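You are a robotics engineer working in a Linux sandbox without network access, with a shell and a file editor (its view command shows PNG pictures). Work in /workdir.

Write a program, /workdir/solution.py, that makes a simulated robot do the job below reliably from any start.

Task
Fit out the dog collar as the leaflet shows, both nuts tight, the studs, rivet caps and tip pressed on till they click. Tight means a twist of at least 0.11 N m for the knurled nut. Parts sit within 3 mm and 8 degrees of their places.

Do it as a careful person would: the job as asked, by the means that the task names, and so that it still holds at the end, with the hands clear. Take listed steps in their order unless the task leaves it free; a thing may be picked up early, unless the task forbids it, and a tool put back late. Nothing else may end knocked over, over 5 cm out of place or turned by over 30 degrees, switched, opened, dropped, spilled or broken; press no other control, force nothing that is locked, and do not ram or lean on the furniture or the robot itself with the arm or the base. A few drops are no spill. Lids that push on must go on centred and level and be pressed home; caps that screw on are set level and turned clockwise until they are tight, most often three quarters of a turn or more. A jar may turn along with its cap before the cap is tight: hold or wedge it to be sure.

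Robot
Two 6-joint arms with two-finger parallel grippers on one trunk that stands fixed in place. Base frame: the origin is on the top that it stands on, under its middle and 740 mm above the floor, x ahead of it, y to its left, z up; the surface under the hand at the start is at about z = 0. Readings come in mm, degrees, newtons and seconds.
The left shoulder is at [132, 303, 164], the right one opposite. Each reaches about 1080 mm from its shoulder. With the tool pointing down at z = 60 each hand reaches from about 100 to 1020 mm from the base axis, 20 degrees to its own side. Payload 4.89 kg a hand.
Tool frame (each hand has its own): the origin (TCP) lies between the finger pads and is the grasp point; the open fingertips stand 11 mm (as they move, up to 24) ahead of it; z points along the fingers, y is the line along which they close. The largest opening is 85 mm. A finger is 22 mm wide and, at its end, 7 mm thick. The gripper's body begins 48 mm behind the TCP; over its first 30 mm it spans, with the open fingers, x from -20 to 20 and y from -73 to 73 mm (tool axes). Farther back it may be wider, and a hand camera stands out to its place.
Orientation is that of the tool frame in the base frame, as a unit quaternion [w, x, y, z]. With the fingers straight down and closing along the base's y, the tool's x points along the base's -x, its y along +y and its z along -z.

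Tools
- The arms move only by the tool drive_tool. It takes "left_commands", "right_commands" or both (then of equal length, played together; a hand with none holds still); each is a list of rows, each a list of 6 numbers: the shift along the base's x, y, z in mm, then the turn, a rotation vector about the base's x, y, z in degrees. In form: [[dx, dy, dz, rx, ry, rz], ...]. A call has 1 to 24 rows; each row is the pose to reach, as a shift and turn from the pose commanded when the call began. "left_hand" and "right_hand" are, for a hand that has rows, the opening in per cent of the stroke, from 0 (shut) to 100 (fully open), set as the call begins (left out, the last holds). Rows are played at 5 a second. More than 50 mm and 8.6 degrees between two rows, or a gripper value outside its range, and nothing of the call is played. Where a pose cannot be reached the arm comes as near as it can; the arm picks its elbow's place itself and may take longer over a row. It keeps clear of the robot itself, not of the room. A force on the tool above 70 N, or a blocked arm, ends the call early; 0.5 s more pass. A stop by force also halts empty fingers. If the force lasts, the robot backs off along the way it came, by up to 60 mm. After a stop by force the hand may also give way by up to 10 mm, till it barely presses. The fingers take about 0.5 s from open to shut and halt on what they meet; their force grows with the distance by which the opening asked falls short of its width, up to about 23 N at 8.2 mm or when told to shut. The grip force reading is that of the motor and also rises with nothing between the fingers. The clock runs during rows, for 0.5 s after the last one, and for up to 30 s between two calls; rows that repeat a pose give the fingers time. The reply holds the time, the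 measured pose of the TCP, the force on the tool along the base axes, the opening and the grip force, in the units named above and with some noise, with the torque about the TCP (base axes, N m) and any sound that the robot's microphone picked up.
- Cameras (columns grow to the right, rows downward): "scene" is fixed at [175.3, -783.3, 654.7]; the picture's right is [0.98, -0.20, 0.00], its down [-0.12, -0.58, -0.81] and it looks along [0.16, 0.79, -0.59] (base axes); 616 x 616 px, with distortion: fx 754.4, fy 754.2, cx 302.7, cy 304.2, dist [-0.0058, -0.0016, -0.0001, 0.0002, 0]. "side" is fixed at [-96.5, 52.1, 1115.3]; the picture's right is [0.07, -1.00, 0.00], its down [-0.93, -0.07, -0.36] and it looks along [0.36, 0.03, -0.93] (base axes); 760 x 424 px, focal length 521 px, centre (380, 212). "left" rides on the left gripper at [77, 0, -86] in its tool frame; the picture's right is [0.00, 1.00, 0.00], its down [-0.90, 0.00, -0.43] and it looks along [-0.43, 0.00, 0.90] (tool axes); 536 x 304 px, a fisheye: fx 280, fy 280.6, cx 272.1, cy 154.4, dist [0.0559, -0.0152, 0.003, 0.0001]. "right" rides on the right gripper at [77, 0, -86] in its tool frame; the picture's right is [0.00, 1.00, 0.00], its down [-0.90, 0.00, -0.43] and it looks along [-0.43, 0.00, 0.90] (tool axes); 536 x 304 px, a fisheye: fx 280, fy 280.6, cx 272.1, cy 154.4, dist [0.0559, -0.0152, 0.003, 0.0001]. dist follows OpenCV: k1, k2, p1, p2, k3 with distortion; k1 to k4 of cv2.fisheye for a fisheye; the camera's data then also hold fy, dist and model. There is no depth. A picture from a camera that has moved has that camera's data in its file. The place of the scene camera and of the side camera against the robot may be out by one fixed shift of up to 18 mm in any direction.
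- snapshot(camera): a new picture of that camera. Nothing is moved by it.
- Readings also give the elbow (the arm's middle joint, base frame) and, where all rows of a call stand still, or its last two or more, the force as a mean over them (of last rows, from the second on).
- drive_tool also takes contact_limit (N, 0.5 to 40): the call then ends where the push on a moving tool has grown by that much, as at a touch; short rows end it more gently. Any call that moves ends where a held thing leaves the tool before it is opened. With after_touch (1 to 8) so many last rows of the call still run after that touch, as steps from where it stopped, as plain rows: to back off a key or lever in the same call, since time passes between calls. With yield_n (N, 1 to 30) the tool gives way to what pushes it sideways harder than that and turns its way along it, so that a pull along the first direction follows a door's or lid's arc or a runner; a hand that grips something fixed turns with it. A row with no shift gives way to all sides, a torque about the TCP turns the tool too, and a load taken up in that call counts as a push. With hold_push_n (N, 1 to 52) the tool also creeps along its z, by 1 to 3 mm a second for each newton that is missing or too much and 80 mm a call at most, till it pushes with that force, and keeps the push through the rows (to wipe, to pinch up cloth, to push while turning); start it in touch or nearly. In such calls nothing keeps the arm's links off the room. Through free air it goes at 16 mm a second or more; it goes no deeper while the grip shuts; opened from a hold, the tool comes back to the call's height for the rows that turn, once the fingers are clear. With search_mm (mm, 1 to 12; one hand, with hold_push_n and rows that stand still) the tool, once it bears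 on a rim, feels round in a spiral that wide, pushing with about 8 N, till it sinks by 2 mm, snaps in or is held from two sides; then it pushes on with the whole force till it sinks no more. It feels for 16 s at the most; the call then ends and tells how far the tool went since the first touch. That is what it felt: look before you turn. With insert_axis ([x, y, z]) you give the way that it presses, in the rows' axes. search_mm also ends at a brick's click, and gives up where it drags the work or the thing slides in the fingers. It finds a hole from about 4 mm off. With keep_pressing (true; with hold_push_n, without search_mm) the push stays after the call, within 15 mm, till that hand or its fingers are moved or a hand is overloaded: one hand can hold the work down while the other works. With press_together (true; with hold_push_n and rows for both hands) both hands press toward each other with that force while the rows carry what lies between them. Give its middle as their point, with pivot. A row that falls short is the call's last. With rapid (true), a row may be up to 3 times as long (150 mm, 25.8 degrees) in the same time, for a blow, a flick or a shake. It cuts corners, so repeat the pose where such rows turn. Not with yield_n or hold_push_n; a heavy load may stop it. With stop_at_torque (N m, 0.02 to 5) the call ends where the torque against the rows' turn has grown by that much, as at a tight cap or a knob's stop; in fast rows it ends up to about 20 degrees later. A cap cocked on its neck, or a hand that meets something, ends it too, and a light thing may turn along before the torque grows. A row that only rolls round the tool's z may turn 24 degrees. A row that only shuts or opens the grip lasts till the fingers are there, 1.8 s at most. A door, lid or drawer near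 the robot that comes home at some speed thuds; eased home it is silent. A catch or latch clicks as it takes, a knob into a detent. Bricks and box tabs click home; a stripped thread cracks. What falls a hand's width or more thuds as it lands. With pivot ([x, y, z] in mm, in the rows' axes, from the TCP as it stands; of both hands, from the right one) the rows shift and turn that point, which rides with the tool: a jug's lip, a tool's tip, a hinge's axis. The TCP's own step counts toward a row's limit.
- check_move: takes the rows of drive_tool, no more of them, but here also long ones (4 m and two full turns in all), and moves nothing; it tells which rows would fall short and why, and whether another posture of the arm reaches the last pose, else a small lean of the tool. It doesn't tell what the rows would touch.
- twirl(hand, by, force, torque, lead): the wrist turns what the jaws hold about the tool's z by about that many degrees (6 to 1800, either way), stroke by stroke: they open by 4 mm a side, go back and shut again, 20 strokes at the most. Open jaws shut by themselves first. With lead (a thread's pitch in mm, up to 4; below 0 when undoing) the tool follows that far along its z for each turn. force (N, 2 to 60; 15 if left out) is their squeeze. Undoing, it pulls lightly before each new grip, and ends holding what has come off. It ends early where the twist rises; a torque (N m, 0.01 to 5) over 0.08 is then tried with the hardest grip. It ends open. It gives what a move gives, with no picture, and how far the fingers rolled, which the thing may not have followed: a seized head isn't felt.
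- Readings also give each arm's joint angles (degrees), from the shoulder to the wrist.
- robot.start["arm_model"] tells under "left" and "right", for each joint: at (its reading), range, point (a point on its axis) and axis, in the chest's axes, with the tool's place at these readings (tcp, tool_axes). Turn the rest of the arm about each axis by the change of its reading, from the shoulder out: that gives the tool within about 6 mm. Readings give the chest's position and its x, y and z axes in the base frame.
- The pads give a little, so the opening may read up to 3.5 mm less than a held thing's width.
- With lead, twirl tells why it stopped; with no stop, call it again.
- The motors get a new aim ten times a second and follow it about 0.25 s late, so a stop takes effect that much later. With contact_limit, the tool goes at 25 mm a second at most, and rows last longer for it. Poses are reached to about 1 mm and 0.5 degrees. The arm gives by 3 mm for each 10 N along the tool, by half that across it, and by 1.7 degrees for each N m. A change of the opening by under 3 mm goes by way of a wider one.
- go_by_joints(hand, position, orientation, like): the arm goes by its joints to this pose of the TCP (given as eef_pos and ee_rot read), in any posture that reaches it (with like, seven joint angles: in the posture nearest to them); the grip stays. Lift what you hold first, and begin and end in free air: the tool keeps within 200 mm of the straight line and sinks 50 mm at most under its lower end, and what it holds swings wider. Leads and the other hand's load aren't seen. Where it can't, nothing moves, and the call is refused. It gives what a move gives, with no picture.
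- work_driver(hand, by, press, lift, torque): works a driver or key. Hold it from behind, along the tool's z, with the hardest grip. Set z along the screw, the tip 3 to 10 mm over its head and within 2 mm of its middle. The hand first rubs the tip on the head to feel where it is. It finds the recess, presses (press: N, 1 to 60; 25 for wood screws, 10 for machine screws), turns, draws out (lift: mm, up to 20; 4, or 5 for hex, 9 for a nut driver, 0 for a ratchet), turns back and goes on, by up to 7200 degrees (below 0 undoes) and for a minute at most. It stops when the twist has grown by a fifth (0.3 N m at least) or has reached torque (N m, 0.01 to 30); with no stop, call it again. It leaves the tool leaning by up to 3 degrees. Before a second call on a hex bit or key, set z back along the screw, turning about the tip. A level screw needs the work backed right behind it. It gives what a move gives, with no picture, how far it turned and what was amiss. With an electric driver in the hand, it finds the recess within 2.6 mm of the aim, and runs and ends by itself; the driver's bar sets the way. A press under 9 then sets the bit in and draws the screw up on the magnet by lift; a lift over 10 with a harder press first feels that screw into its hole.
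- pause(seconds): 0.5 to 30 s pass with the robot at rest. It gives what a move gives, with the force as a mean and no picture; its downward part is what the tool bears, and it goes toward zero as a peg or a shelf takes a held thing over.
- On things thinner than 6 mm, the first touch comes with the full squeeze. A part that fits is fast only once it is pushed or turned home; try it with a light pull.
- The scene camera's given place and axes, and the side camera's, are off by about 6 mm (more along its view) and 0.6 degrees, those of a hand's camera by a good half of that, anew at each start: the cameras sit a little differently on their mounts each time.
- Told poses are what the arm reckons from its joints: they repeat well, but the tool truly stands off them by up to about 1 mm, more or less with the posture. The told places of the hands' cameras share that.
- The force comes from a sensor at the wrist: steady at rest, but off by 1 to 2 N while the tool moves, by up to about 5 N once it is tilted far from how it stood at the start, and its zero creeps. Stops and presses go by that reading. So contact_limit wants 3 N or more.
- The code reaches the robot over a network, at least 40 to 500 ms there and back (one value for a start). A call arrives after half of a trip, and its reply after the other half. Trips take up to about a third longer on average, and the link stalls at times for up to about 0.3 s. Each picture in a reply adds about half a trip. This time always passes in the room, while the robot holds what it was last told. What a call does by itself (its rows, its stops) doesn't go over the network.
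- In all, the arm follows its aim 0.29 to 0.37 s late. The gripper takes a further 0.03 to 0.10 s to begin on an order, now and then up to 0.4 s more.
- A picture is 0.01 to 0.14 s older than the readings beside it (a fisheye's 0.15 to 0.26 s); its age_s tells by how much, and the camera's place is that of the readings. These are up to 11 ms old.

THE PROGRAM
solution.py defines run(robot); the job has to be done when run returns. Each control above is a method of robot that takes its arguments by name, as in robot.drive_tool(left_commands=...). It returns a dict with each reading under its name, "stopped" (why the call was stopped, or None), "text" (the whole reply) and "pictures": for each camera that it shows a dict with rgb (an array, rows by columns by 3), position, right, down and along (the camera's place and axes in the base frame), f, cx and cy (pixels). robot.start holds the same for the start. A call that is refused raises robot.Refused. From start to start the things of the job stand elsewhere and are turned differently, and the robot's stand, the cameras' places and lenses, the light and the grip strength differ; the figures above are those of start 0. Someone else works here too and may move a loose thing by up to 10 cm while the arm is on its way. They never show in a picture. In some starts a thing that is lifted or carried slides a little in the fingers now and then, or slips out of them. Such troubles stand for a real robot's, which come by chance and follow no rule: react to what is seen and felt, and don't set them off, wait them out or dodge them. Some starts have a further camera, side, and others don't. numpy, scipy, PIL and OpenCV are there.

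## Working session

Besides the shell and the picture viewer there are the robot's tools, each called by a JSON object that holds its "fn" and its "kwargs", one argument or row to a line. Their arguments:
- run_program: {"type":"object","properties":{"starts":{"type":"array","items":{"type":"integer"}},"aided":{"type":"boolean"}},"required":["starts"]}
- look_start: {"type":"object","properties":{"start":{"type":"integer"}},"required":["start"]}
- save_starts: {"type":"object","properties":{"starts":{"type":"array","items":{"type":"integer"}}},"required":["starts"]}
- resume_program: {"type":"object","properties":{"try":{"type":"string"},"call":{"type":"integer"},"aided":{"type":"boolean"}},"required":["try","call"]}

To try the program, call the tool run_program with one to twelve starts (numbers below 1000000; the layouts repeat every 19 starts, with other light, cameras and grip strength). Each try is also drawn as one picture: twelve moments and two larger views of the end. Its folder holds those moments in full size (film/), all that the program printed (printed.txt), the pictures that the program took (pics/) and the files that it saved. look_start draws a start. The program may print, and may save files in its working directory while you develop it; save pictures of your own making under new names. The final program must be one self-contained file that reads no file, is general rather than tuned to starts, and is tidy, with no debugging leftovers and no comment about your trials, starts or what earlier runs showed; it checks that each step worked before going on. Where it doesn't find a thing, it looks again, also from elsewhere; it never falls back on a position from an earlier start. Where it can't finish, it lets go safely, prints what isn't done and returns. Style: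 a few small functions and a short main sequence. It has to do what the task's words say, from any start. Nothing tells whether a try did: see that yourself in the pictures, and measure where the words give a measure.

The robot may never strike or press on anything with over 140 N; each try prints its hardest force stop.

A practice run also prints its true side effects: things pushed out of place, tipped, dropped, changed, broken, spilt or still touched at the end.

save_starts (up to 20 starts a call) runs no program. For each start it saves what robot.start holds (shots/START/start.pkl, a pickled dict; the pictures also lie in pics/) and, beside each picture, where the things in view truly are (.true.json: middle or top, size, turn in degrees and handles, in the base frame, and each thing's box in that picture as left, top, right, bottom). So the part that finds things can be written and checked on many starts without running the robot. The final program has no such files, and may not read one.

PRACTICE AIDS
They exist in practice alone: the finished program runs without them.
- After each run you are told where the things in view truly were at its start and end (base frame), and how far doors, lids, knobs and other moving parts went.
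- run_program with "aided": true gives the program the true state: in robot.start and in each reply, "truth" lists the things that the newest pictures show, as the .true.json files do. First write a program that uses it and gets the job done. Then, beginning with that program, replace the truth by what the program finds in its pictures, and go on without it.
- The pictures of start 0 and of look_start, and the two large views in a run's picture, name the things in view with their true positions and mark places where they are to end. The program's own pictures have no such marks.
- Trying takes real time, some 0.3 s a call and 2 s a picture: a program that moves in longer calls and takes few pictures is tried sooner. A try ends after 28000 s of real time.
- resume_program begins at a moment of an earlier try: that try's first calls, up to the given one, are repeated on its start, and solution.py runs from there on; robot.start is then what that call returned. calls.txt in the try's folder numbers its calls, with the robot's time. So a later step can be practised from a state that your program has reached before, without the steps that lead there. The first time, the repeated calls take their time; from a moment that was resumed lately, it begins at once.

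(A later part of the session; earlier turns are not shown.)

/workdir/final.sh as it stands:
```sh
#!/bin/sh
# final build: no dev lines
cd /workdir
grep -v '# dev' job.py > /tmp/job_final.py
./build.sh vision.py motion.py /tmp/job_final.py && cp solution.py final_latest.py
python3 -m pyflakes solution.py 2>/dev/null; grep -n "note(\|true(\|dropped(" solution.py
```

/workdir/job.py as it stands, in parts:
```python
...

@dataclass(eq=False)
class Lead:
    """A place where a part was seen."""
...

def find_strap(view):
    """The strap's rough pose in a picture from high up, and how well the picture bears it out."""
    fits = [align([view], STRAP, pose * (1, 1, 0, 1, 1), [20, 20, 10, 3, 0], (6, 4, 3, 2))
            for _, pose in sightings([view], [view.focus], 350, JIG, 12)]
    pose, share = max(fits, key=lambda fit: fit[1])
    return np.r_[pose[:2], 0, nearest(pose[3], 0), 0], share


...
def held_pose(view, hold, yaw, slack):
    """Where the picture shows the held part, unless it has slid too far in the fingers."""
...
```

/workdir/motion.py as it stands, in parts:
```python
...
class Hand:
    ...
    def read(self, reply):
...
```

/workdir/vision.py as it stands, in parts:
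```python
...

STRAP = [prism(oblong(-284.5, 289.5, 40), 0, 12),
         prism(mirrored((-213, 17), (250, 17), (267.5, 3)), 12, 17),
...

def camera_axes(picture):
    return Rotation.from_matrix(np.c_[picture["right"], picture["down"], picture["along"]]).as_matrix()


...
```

```bash
cd /workdir && sed -n 860,1290p solution.py
```

```text
    return pose


def tip_side(view, rough):
    """The rough pose of the tip, or a tumbled one if it lies on the table upside down."""
    upright, share = locate(view, TIP, np.r_[rough[:2], TIP.stand, rough[3], TIP.lean])
    fits = [align([view], TIP_UPSIDE_DOWN, np.r_[upright[:2] + shift * view.tool_axes[:2, 0], 0, upright[3], 0], [2, 2, 0, 4, 3])
            for shift in (0, -2, 2)]
    pose, flipped = max(fits, key=lambda fit: fit[1])
    return np.r_[pose[:3], pose[3] + 180, 180] if flipped > max(share - 0.07, 0.47) else rough


def tumbled(pose):
    return pose[4] >= 90


@dataclass
class Grip:
    """A way to take a part."""
    yaw: float                # for a flat part, counted from its own
    width: float
    aside: float = 0.0        # how far the fingers stand off their spot, along the tool's x
    tilt: float = 0.0
    shift: tuple = (0, 0, 0)  # of that spot from the usual one
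    righting: float = 0.0     # the tilt at which a tumbled part is let go to right it

    def pose(self, kind, part):
        """The tool pose for it; tilted fingers take the part near their lower corner."""
        part = part if kind.period else np.r_[part[:3], 0, 0]
        yaw, pitch = part[3] + self.yaw, self.tilt + kind.lean * np.cos(np.radians(self.yaw))
        axes = attitude(yaw, pitch)
        corner = np.sign(self.tilt) * max(0, 10 - 1.3 / np.tan(np.radians(abs(self.tilt) + 1e-3)))
        sides = place(mirrored((self.aside, self.width / 2)) @ frame(self.yaw)[:, :2].T + kind.grip + self.shift, part)
        tips = np.r_[sides[:, :2].mean(0), sides[:, 2].min()] + corner * axes[:, 0]
        floor = 0 if kind.period else part[2]
        tips[2] = max(tips[2], floor + (0.9 if self.tilt else 0.3) + 11 * abs(axes[2, 0]))
        return np.r_[tips - finger_length(self.width) * axes[:, 2], yaw, pitch]

    @property
    def pinches(self):
        """Whether it takes a single bar of wire."""
        return self.width < 10

    def suits(self, kind):
        """Whether the part can be seated as it is held."""
        return kind.snaps and not kind.period or not (self.tilt or self.aside or self.width != kind.width)

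# For flat parts that do not lie free: by one bar of the wire, near one end, or from any side.
SPARE_GRIPS = {BUCKLE: [*(Grip(yaw, width, aside) for yaw, width in ((0, 44), (90, 38.6)) for aside in (15, -15)),
                        *(Grip(0, 4.3, shift=(0, y, 0)) for y in (0, 19.7, -19.7))],
               RING: [*(Grip(0, 44, aside) for aside in (10, -10)), *(Grip(90, 34.6, aside, shift=(6, 0, 0)) for aside in (0, 8, -8)),
                      Grip(90, 4.3, shift=(-9.2, 0, 0)), Grip(90, 8.1, shift=(19.2, 0, 0))],
               TAB: [Grip(0, TAB.width, aside) for aside in (20, -20, 40, -40)],
               PLATE: [Grip(0, PLATE.width, aside) for aside in (17, -17, 34, -34)],
               TIP: [Grip(yaw, 42, aside, shift=(4, 0, 0)) for yaw in range(0, 180, 30) for aside in (0, 9, -9)]}


def relief(bench, view, kind, pose, cells):
    """How high things stand in the cells of a plan round the part: the jig, the parts rest and whatever shows."""
    taken = np.where(view.free, 1 - view.materials["table"], 0.3).astype(np.float32)
    own = view.project(place(np.vstack(kind.solids) * (1.25, 1.25, 1.1), pose))
    cv2.fillConvexPoly(taken, np.int32(own[hull(own)]), 0)
    off_jig = (abs(bench.along(cells)[..., :2]) > (285, 48)).any(2)
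    heights = np.float32(cells[..., 2] * off_jig * (view.sample(taken, view.project(cells)) > 0.5))
    solids = [place(solid, bench.strap) for solid in bench.model]
    for rest in bench.rests:
        still_there = PARTS.index(rest.kind) > PARTS.index(kind)
        solids.append(place(rest.kind.solids[0] if still_there else np.clip(rest.kind.solids[0], (-35, -9, 0), (35, 9, 0)), rest.pose))
    for solid in sorted(solids, key=lambda solid: solid[:, 2].max()):
        cv2.fillConvexPoly(heights, np.int32(np.round((solid - cells[0, 0])[hull(solid[:, :2]), :2])), solid[:, 2].max())
    return heights


def crowding(bench, view, kind, pose):
    """A function that tells what share of the room that the fingers need at a tool pose is taken."""
    cells = np.dstack([*np.meshgrid(*(pose[:2, None] + np.arange(-80, 80))), np.full((160, 160), 5)])
    heights = relief(bench, view, kind, pose, cells)

    def share(grasp, width):
        x, y = np.meshgrid(np.linspace(-13, 13, 15), np.linspace(2, MARGIN / 2 + 11, 10) + width / 2)
        tips = np.dstack([np.r_[x, x], np.r_[y, -y], np.full((20, 15), finger_length(width))])
        points = tips @ attitude(*grasp[3:]).T + grasp[:3]
        under = view.sample(heights, (points - cells[0, 0])[..., :2])
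        taken = 0.1 * (under > 2) + 0.9 * ramp(under - points[..., 2].min(), 0, 4)
        return np.average(taken, weights=np.minimum(14 - abs(tips[..., 0]), 5))
    return share


def grips(kind, pose, tilts):
    """The grips for a part within the wrist's range; round ones may also be taken off their middle."""
    if kind.period:
        options = [replace(grip, yaw=grip.yaw + turn, tilt=tilt) for grip in [Grip(0, kind.width), *SPARE_GRIPS[kind]]
                   for turn in range(-720, 361, 180) for tilt in tilts]
        righting = [Grip(turn, kind.width, 0, -22, righting=78) for turn in range(-900, 541, 360)]
    else:
        ways = [(0, tilt) for tilt in tilts] + [(aside, 0) for aside in (4, -4, 7, -7)]
        options = [Grip(yaw, kind.width + 8 * tumbled(pose), *way) for yaw in range(-105, YAWS[1], 15) for way in ways]
        turns = range(-540, 541, 30 if pose[4] == 180 else 360)
        righting = [Grip(pose[3] + turn, kind.width, 0, tilt, righting=52) for turn in turns for tilt in (-25, 0, 15)]
    if tumbled(pose) and len(tilts) > 1:
        options += righting
    return [grip for grip in options if YAWS[0] <= grip.yaw + pose[3] * bool(kind.period) <= YAWS[1]]


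def plan_grip(bench, kind, pose, view=None):
    """The simplest grip that the arm reaches, that the camera can watch and that leaves room for the fingers."""
    hand, behind, settled = bench.hand, pose[0] > bench.strap[0], bench.settled(kind, pose)
    room = crowding(bench, view, kind, pose) if view and not (settled and pose[2] > kind.stand) else lambda *_: 0

    def cost(grip):
        upright = replace(grip, tilt=0).pose(kind, pose)
        askew = 0.1 * abs(upright[3] - 30 * bench.variation) if behind else 0.02 * abs(upright[3] - 75 * bench.variation)
        failed = sum(apart(old, upright) < 6 and abs(nearest(old[3] - upright[3], 0, 180)) < 20 for old in bench.misses(pose))
        unusual = grip.width if kind.colour == "wire" and not settled else (60 if kind.period else 40) * (grip.width != kind.width)
        return 300 * room(upright, grip.width) + (150 if kind.period else 50) * failed + askew + grip.tilt + abs(grip.aside) + unusual

    options = grips(kind, pose, (0,) if behind else (0, 15, 25, 35, 45))
    for grip in sorted((grip for grip in options if not (grip.pinches and bench.on_strap(pose))), key=cost):
        grasp = grip.pose(kind, pose)
        eye = backed(grasp, 95)[:3] + attitude(*grasp[3:]) @ hand.camera.place
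        way = bench.route(backed(grasp, 95)) + [backed(grasp, -12), grasp + lift(15), backed(grasp + lift(15), 45)]
        if apart(backed(grasp, 260), hand.base) > 225 and apart(eye, POST) > 90 and hand.reaches(way):
            return grip
    raise Mishap(f"the {kind.name} is out of reach")


def approach(bench, kind, guess):
    """Bring the open fingers over the part near the guess, looking twice; returns its pose and a grip for it."""
    hand = bench.hand
    hand.grip(kind.width + MARGIN)
    view = bench.unfitted(bench.look_from(backed(plan_grip(bench, kind, guess).pose(kind, guess), 95)))
    rough = (size_up if kind.period and bench.tries else recognise)(bench, view, kind, guess)
    grip = plan_grip(bench, kind, rough, view)
    bench.go(backed(grip.pose(kind, rough), 95), grip.width + MARGIN)
    if hand.glide([backed(grip.pose(kind, rough), 28)], mm=5, contact_limit=8):
        raise Mishap("something is in the way")
    pose = tip_side(hand.look(), rough) if kind is TIP and bench.attempt else rough
    if not kind.period or bench.settled(kind, pose) and not grip.pinches:
        pose = examine(hand.look(), kind, rough)
    if tumbled(pose):
        grip = plan_grip(bench, kind, pose, view)
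        bench.go(backed(grip.pose(kind, pose), 40), grip.width + MARGIN)
    return pose, grip


def find(bench, kind):
    """Try one place after another till the fingers stand over a part of this kind."""
    for bench.tries, guess in enumerate(islice(leads_for(bench, kind), 16), bench.attempt):
        with suppress(Mishap):
            return approach(bench, kind, guess)
    raise Mishap(f"no {kind.name} was found")


def hold_of(hand, kind, pose, grip):
    """How the part sits in this grip; leaning the hand can right a tumbled one whose top faces the camera."""
    grasp = grip.pose(kind, pose)
    offset = (pose[:3] + (0, 0, 7 * tumbled(pose)) - hand.pose[:3]) @ hand.axes
    offset[1] = (pose[:3] - grasp[:3]) @ attitude(*grasp[3:])[:, 1]
    turn = nearest(pose[3] - grasp[3], 0) if kind.period or tumbled(pose) else 0
    if grip.righting:
        return Hold(kind, grip.width, offset, 180, grip.righting, True)
    return Hold(kind, grip.width, offset, turn, grip.tilt, tumbled(pose))


def pick(bench, kind, pose, grip):
    """Take up the part under the hand; tells whether it can be seated in that grip."""
    hand, grasp, settled = bench.hand, grip.pose(kind, pose), bench.settled(kind, pose)
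    way = [backed(grasp, 24), backed(grasp, 4), grasp]
    if kind.period and (not settled or pose[2] == 0 or kind is TIP and grip.width != kind.width):
        way[-1] = raised(grasp + lift(-5), finger_length(grip.width) + bench.lowest(pose, grasp))
    touched = hand.glide(way, mm=4, contact_limit=5)
    hindered = hand.pose[2] > max(grasp[2], way[-1][2]) + 2
    if touched:
        hand.glide([hand.aim + lift(finger_length(grip.width) - finger_length(hand.width))])  # fingers lengthen as they shut
    if touched or not hindered:
        hand.grip(max(grip.width - 14, 0) if kind.period else 0)
        hand.hold = hold_of(hand, kind, pose, grip)
        exact = -3.5 < hand.width - grip.width < 1.5 and not hindered and not tumbled(pose)
        held = max(grip.width - 10, 0.4) < hand.width < grip.width + 8 if kind.period else hand.width > 7
        if held and not hand.glide([hand.aim + lift(15)], mm=5, contact_limit=8):
            bench.leads, bench.missed = [lead for lead in bench.leads if apart(lead.pose, pose) > kind.radius + 5], []
            return exact and settled and grip.suits(kind)
        hand.let_go()
    if touched and kind in (TAB, PLATE) and not bench.on_strap(pose):
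        pose = drag_clear(bench, kind, pose)
    worth_another_try = len(bench.misses(pose)) < (4 if kind.period else bool(touched))
    bench.missed.append((pose, grasp))
    bench.leads.append(Lead(SURE if worth_another_try else 0.25, kind, np.r_[pose[:4], kind.lean]))
    raise Mishap(f"the {kind.name} was missed")


def open_table(bench):
    """For each place of the plan, how far the bare table reaches round it."""
    bare = bench.bare > 0
    for lead in bench.leads:
        bare &= (apart(PLAN.T, lead.pose).T > 8) | (lead.score < lead.kind.least)
    return 2 * cv2.distanceTransform(np.uint8(bare), cv2.DIST_L2, 5)


def drag_clear(bench, kind, pose):
    """Draw a long part that the fingers cannot get round to where the table is more open; returns its new pose."""
    on_rest = pose[2] > 3 and bench.along(pose)[1] < -65
    hand, lengths, ways = bench.hand, np.arange(0, 36 if on_rest else 200, 4)[:, None], circle(1)
    paths = pose[:2] + lengths[..., None] * (ways @ frame(pose[3])[:2, :2].T)
    room = cv2.remap(open_table(bench), np.float32(paths - PLAN[0, 0, :2]) / 2, None, cv2.INTER_LINEAR)
    sideways, side = abs(ways[:, 1]), np.sign(pose[0] - bench.strap[0])
    passable = ((room > room[0] - 3) | (sideways < 0.1)) & (paths[..., 0] > min(pose[0] - 1, 130))
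    passable &= (side * (paths[..., 0] - bench.strap[0]) > 10) & (paths[..., 0] < max(pose[0] + 10, bench.strap[0] + 60))
    worth = np.minimum(room, 40) * np.cumprod(passable, axis=0) - 0.05 * lengths * (1 + 2 * sideways)
    goal = paths[8:].reshape(-1, 2)[worth[8:].argmax()]
    top = np.r_[pose[:2], finger_length(0), hand.aim[3], 0]
    bench.go(top + lift(36))
    hand.grip(0)
    lower(hand, top, 0, 3)
    hand.glide([np.r_[goal, hand.aim[2:]]], mm=4, hold_push_n=4, contact_limit=12)
    hand.glide([hand.aim + lift(25)], mm=10)
    return np.r_[hand.aim[:2], kind.stand, pose[3:]]


def free_places(bench, hold):
    """Yield places for the held part on the bare table in front of the strap, roomy ones near the hand first."""
    kind, x, y = hold.kind, PLAN[..., 0], PLAN[..., 1]
    room = open_table(bench) * (x > 160) * (x < bench.strap[0]) * (np.hypot(x, y) > 185)
    room *= (abs(y) < 330) & (np.hypot(x - 60, abs(y) - 420) > 280)
    needed = max(kind.radius + 10, kind.width / 2 + 24, 50 * hold.tumbled)
    worth = np.minimum(room, needed) - 0.02 * apart(PLAN.T, bench.hand.aim).T
    worth -= 4 * sum(apart(PLAN.T, guess).T < 35 for guess in bench.tried)
    for _ in range(20):
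        spot = PLAN.reshape(-1, 3)[worth.argmax(), :2]
        yield spot
        worth[apart(PLAN.T, spot).T < 35] = -np.inf


def put_down(bench):
    """Set the held part where it is easily taken up; one that stays tumbled is turned for righting it next."""
    hand, hold, kind = bench.hand, bench.hand.hold, bench.hand.hold.kind
    stays_tumbled = hold.tumbled and hold.level < 50
    yaw = np.clip(nearest(180 - hold.turn, 15), *YAWS) if stays_tumbled else 50 * hold.tumbled
    for spot in free_places(bench, hold):
        part = np.r_[spot, kind.stand, yaw + hold.turn, kind.lean]
        pose = hold.tool_pose(part + lift(7 * hold.tumbled), yaw, kind.lean)
        with suppress(Mishap):
            next_grip = plan_grip(bench, kind, np.r_[spot, 0, part[3], 140] if stays_tumbled else part)
            if (next_grip.righting if stays_tumbled else next_grip.suits(kind)) and hand.reaches(bench.route(pose)):
                break
    bench.go(pose + lift(22))
    depth = 2 if hold.tumbled else 12
    if lower(hand, pose, depth, 3) > 4:
        lower(hand, pose, depth, 3)
    hand.let_go()
    bench.leads.append(Lead(SURE, kind, part))


def held_pose(view, hold, yaw, slack):
    """Where the picture shows the held part, unless it has slid too far in the fingers."""
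    kind, loose = hold.kind, bool(hold.kind.period)
    due = np.r_[view.tcp + view.tool_axes @ hold.offset, yaw + hold.turn, 0]
    fits = [align([view], kind.solids, due + np.r_[shift * view.tool_axes[:, 0], 0, 0], [1.5, 1.5, 0, loose, 3 * loose])
            for shift in (0, 2.5, -2.5, 5)]
    pose, share = max(fits, key=lambda fit: fit[1] - 0.05 * apart(fit[0], due))
    if share < 0.3 or apart(pose, due) > 1.8 + slack or abs(pose[4]) > 4 + slack:
        raise Mishap(f"the {kind.name} has slid in the fingers")
    return (pose + due) / 2


def aim_at_seat(bench, u, z):
    """Carry the part over its seat; returns the tool pose that seats it, from one picture of both."""
    hold, kind = bench.hand.hold, bench.hand.hold.kind
    yaw = YAWS[1] - 10 if kind is NUT else 90
    if kind.period:
        yaw = nearest(bench.strap[3] - hold.turn, np.clip(bench.hand.aim[3], -10, 10), kind.period)
    view = bench.look_from(hold.tool_pose(bench.spot(u, 42), yaw))
    part = held_pose(view, hold, yaw, 0.3 * bench.attempt)
    return np.r_[view.tcp + (bench.spot(u, z, bench.strap_in(view, kind, part)) - part)[:3], yaw, hold.level]


def lower(hand, pose, depth, force):
    """Go down to this depth under the pose or till the part bears; returns how high over the pose that is."""
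    hand.glide([pose + lift(-depth)], mm=1.3, contact_limit=force)
    return hand.pose[2] - pose[2]


def regrip(hand, pose):
    hand.grip(NUT.width + 8)
    hand.glide([np.r_[hand.aim[:3], pose[3:]], pose], degrees=23)
    hand.grip(0)


def wring(hand, pose):
    """Twist the nut slowly, and on while the fingers slip; tells whether the twist got high enough."""
    regrip(hand, pose)
    reached = hand.glide([hand.aim - spin(120)], degrees=6, stop_at_torque=TIGHT)
    hand.glide([hand.aim - spin(50)], degrees=6)
    return reached


def tighten(hand):
    """Turn the nut down stroke by stroke; tells whether it got tight."""
    top = hand.aim
    for stroke in range(16):
        pose = top + lift(-THREAD * min(stroke * 250 / 360, 6))
        if stroke:
            regrip(hand, pose)
        stopped = hand.glide([hand.aim - spin(250)], degrees=23, stop_at_torque=0.13)
        if (stopped or stroke >= 8) and wring(hand, pose) and wring(hand, pose):
            return True
    print("A nut does not show the twist that is asked for.")
    return False


def press_on_top(hand, kind, seat, force):
    """Press the part home with the shut fingers."""
    pose = np.r_[seat[:3], hand.aim[3], 0] + lift(np.vstack(kind.solids)[:, 2].max() + finger_length(0))
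    hand.glide([pose + lift(12)], mm=10)
    hand.grip(0)
    lower(hand, pose, force / 2, force)
    hand.glide([pose + lift(12)], mm=6)


def slip_on(hand, kind, pose):
    """Lower the part and, where it catches, feel round for its seat; tells whether it went on."""
    if lower(hand, pose, 1.5, 4) < 3 or (caught := lower(hand, pose, 1.5, 4)) < 3:
        return True
    if kind.colour != "wire":
        hand.glide([hand.aim], hold_push_n=14 if kind is TIP else 8, search_mm=2.5)
    left = hand.pose[2] - pose[2]
    return hand.clicked or left < 3.5 or kind is TIP and left < caught - 1.3


def seat(bench, u, z):
    """Set the held part on its seat and let go; tells whether it has clicked home or is screwed tight."""
    hand, kind = bench.hand, bench.hand.hold.kind
    pose = aim_at_seat(bench, u, z)
    hand.clicked = False
    hand.glide([np.r_[pose[:2], hand.aim[2], pose[3:]], pose + lift(min(12, 40 - z))], mm=4)
    if not slip_on(hand, kind, pose):
        raise Mishap(f"the {kind.name} does not go on")
    if kind.snaps and not hand.clicked:
        lower(hand, pose, 5, 11)
    tight = kind is NUT and tighten(hand)
    hand.let_go()
    for force in (22, 35):
        if kind.snaps and not hand.clicked:
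            press_on_top(hand, kind, bench.spot(u, z), force)
    return hand.clicked if kind.snaps else tight


def inspect(bench, kind, u, z, fast):
    """Tell from a picture whether a part that is not fast lies in its place; if so, add it to the strap's model."""
    view = bench.look_from(backed(bench.hand.aim, 28))
    due = bench.spot(u, z - 6 * THREAD * (kind is NUT))
    if kind.colour == "wire":
        pose, share = locate(view, kind, due)
    else:
        pose, share = align([view], kind.solids, due, [1.5, 1.5, 0, 2 * bool(kind.period), 0], (4, 3, 2, 1.5))
    due = bench.spot(u, due[2], bench.strap_in(view, kind, pose))
    placed = share > 0.4 and apart(pose, due) < (1.5 if kind is NUT else 2.5) and abs(pose[3] - due[3]) < 7
    if not fast and not placed:
        bench.leads.append(Lead(SURE, kind, np.r_[pose[:2], z, pose[3:]]))
        return False
    if kind.snaps and not fast:
        print(f"The {kind.name} is in its place, but no click was heard.")
    bench.model += [place(solid, np.r_[bench.along(pose), pose[3] - bench.strap[3], 0]) for solid in kind.solids]
    return True


def square_up(bench, kind, u, z):
    """Centre the buckle or the ring between the fingers; they wander in their grooves while a nut is turned."""
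    hand, grip = bench.hand, Grip(180 * (kind is RING), kind.width)
    for _ in range(4):
        view = bench.look_from(backed(grip.pose(kind, bench.spot(u, z)), 28), grip.width + MARGIN + 3)
        pose, _ = locate(view, kind, bench.spot(u, z))
        due = bench.spot(u, z, bench.strap_in(view, kind, pose))
        if abs(bench.along(pose)[1] - bench.along(due)[1]) < 1.1:
            return
        if lower(hand, grip.pose(kind, due), -1, 5) < 3:
            hand.grip(grip.width - 6)
            hand.grip(grip.width + MARGIN)
    print(f"The {kind.name} may be off its place.")


def try_fitting(bench, kind, u, z):
    """Find a part and seat it, unless it has fallen into its place; the tab does not show there and is felt for."""
    hand, due = bench.hand, bench.spot(u, z)
    if hand.hold:
        put_down(bench)
    if kind is TAB and apart(hand.pose, due) < 15 and not bench.misses(due):
        pose, grip = due, plan_grip(bench, kind, due)
        bench.go(backed(grip.pose(kind, pose), 28), grip.width + MARGIN)
    else:
        pose, grip = find(bench, kind)
        if kind.period and not kind.snaps and mismatch(kind, pose, due) < 6 and inspect(bench, kind, u, z, False):
            return True
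    return pick(bench, kind, pose, grip) and inspect(bench, kind, u, z, seat(bench, u, z))


def fit(bench, kind, u, z):
    """Fit a part, with further attempts where that goes wrong."""
    bench.tried, bench.missed = [], []
    for bench.attempt in range(ATTEMPTS):
        with suppress(Mishap):
            if try_fitting(bench, kind, u, z):
                return
    raise Mishap(f"the {kind.name} could not be fitted")


def withdraw(bench):
    """Set down what is still held and take the hand clear."""
    with suppress(Mishap):
        if bench.hand.hold:
            put_down(bench)
    with suppress(Mishap):
        bench.go(np.array([330, 0, 250, 0, 0.0]))


def run(robot):
    bench, todo = Bench(Hand(robot, "right")), list(STEPS)
    try:
        Hand(robot, "left").park()
        bench.hand.glide([raised(bench.hand.aim, HIGH)])
        survey(bench)
        while todo:
            fit(bench, *todo[0])
            if todo.pop(0)[0] is NUT:
                for step in STEPS[:2]:
                    square_up(bench, *step)
    except (Mishap, robot.Refused) as trouble:
        print(f"Stopped: {trouble}. Not fitted:", ", ".join(kind.name for kind, *_ in todo))
    withdraw(bench)
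```

```bash
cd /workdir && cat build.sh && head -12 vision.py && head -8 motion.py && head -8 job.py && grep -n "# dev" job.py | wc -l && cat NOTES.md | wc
```

```text
#!/bin/sh
# usage: build.sh parts...  -> solution.py
for f in "$@"; do cat $f; echo; echo; done | cat -s | python3 -c "
import sys,re
s=sys.stdin.read()
s=re.sub(r'\n\n(?=(def |class |@dataclass))', '\n\n\n', s)
open('/workdir/solution.py','w').write(s.rstrip()+'\n')"
python3 -m py_compile /workdir/solution.py && wc -l /workdir/solution.py
from contextlib import suppress
from dataclasses import dataclass, replace
from itertools import islice, product

import cv2
import numpy as np
from scipy import fft
from scipy.spatial.transform import Rotation


def frame(yaw, pitch=0.0, roll=0.0):
    return Rotation.from_euler("ZYX", np.transpose([yaw, pitch, roll]), degrees=True).as_matrix()
HIGH = 340.0
MARGIN = 9.0


class Mishap(Exception):
    """A step did not go as planned."""


STEPS = [(BUCKLE, -239, 17), (RING, -129, 17), (TAB, -183, 21.5), (NUT, -205, 32), (NUT, -161, 32),
         (PLATE, 30, 17), (CAP, -2, 20), (CAP, 62, 20), (TEAL, -95, 17), (CONE, -63, 17), (RED, -31, 17),
         (RED, 91, 17), (CONE, 123, 17), (TEAL, 155, 17), (TIP, 250, 17)]
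LOOKOUTS = np.array([(390, 330, 250, 0, 5), (390, 100, 250, 0, 5), (390, -150, 250, 0, 5), (390, -400, 250, 0, 5),
                     (330, -520, 250, 0, 45), (330, -310, 250, 0, 45), (320, -110, 250, 0, 42),
                     (320, 100, 250, 0, 42), (320, 300, 250, 0, 42)], float)
# Heights that a part may lie at, and how far from the strap's middle line:
# the table, the floor of the parts rest, its blocks or the jig, the strap.
31
     41    1115    7015
```

```bash
cd /workdir && cp vision.py vision_v11.py && cp motion.py motion_v11.py && cp job.py job_v11.py && python3 - <<'E'
s=open('vision.py').read()
doc='''"""Fit out the dog collar in the leaflet's order with the right hand and its camera; the left arm is parked.

Each part is found, picked up, aimed at its seat from one picture of both, seated and checked.
Lengths are in mm and angles in degrees; a pose is (x, y, z, yaw, pitch).
"""
'''
s=doc+s
s=s.replace('''def frame(yaw, pitch=0.0, roll=0.0):''','''# ---- Shapes ----

def frame(yaw, pitch=0.0, roll=0.0):''',1)
s=s.replace('''STRAP = [prism''','''# The jig, the strap and what stands on them, in the strap's own frame.
STRAP = [prism''',1)
s=s.replace('''def camera_axes(picture):''','''# ---- The hand camera ----

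def camera_axes(picture):''',1)
s=s.replace('''@dataclass(eq=False)
class Kind:''','''# ---- The parts and how they look ----

@dataclass(eq=False)
class Kind:''',1)
open('vision.py','w').write(s)
s=open('motion.py').read()
s='# ---- Moving an arm ----\n\n'+s
open('motion.py','w').write(s)
s=open('job.py').read()
s="# ---- The job ----\n\n# Each part with its place along the strap and its height, in the leaflet's order.\n"+s
s=s.replace('def find_strap(view):','# ---- Finding things ----\n\ndef find_strap(view):',1)
s=s.replace('@dataclass\nclass Grip:','# ---- Picking up and putting down ----\n\n@dataclass\nclass Grip:',1)
s=s.replace('def held_pose(view, hold, yaw, slack):','# ---- Fitting ----\n\ndef held_pose(view, hold, yaw, slack):',1)
open('job.py','w').write(s)
E
cat > build.sh <<'E'
#!/bin/sh
# usage: build.sh parts...  -> solution.py
for f in "$@"; do cat $f; echo; echo; done | cat -s | python3 -c "
import sys,re
s=sys.stdin.read()
s=re.sub(r'\n\n(?=(def |class |@dataclass|# ---- ))', '\n\n\n', s)
s=re.sub(r'(\n    [^\n]*)\n\n(?=[A-Z#])', r'\1\n\n\n', s)
s=re.sub(r'(# ---- [^\n]*)\n\n\n', r'\1\n\n', s)
open('/workdir/solution.py','w').write(s.rstrip()+'\n')"
python3 -m py_compile /workdir/solution.py && wc -l /workdir/solution.py
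E
cp solution.py /tmp/prev.py; ./final.sh; diff /tmp/prev.py solution.py; python3 - <<'E'
import ast,re
s=open('/workdir/solution.py').read()
t=ast.parse(s)
names=[]
for n in ast.walk(t):
    if isinstance(n,(ast.FunctionDef,ast.ClassDef)): names.append(n.name)
for n in t.body:
    if isinstance(n,ast.Assign):
        for x in ast.walk(n.targets[0]):
            if isinstance(x,ast.Name): names.append(x.id)
print([n for n in names if len(re.findall(r'\b'+n+r'\b',s))<2])
print(max(len(l) for l in s.splitlines()))
E
```

```text
1316 /workdir/solution.py
0a1,5
> """Fit out the dog collar in the leaflet's order with the right hand and its camera; the left arm is parked.
> 
> Each part is found, picked up, aimed at its seat from one picture of both, seated and checked.
> Lengths are in mm and angles in degrees; a pose is (x, y, z, yaw, pitch).
> """
10a16,17
> # ---- Shapes ----
> 
39a47,48
> 
> # The jig, the strap and what stands on them, in the strap's own frame.
86a96,97
> # ---- The hand camera ----
> 
207a219,220
> # ---- The parts and how they look ----
> 
242a256
> 
427a442,444
> 
> # ---- Moving an arm ----
> 
535a553,556
> 
> # ---- The job ----
> 
> # Each part with its place along the strap and its height, in the leaflet's order.
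671a693,694
> # ---- Finding things ----
> 
875a899,900
> # ---- Picking up and putting down ----
> 
906a932
> 
1111a1138,1139
> 
> # ---- Fitting ----
['run']
135
```

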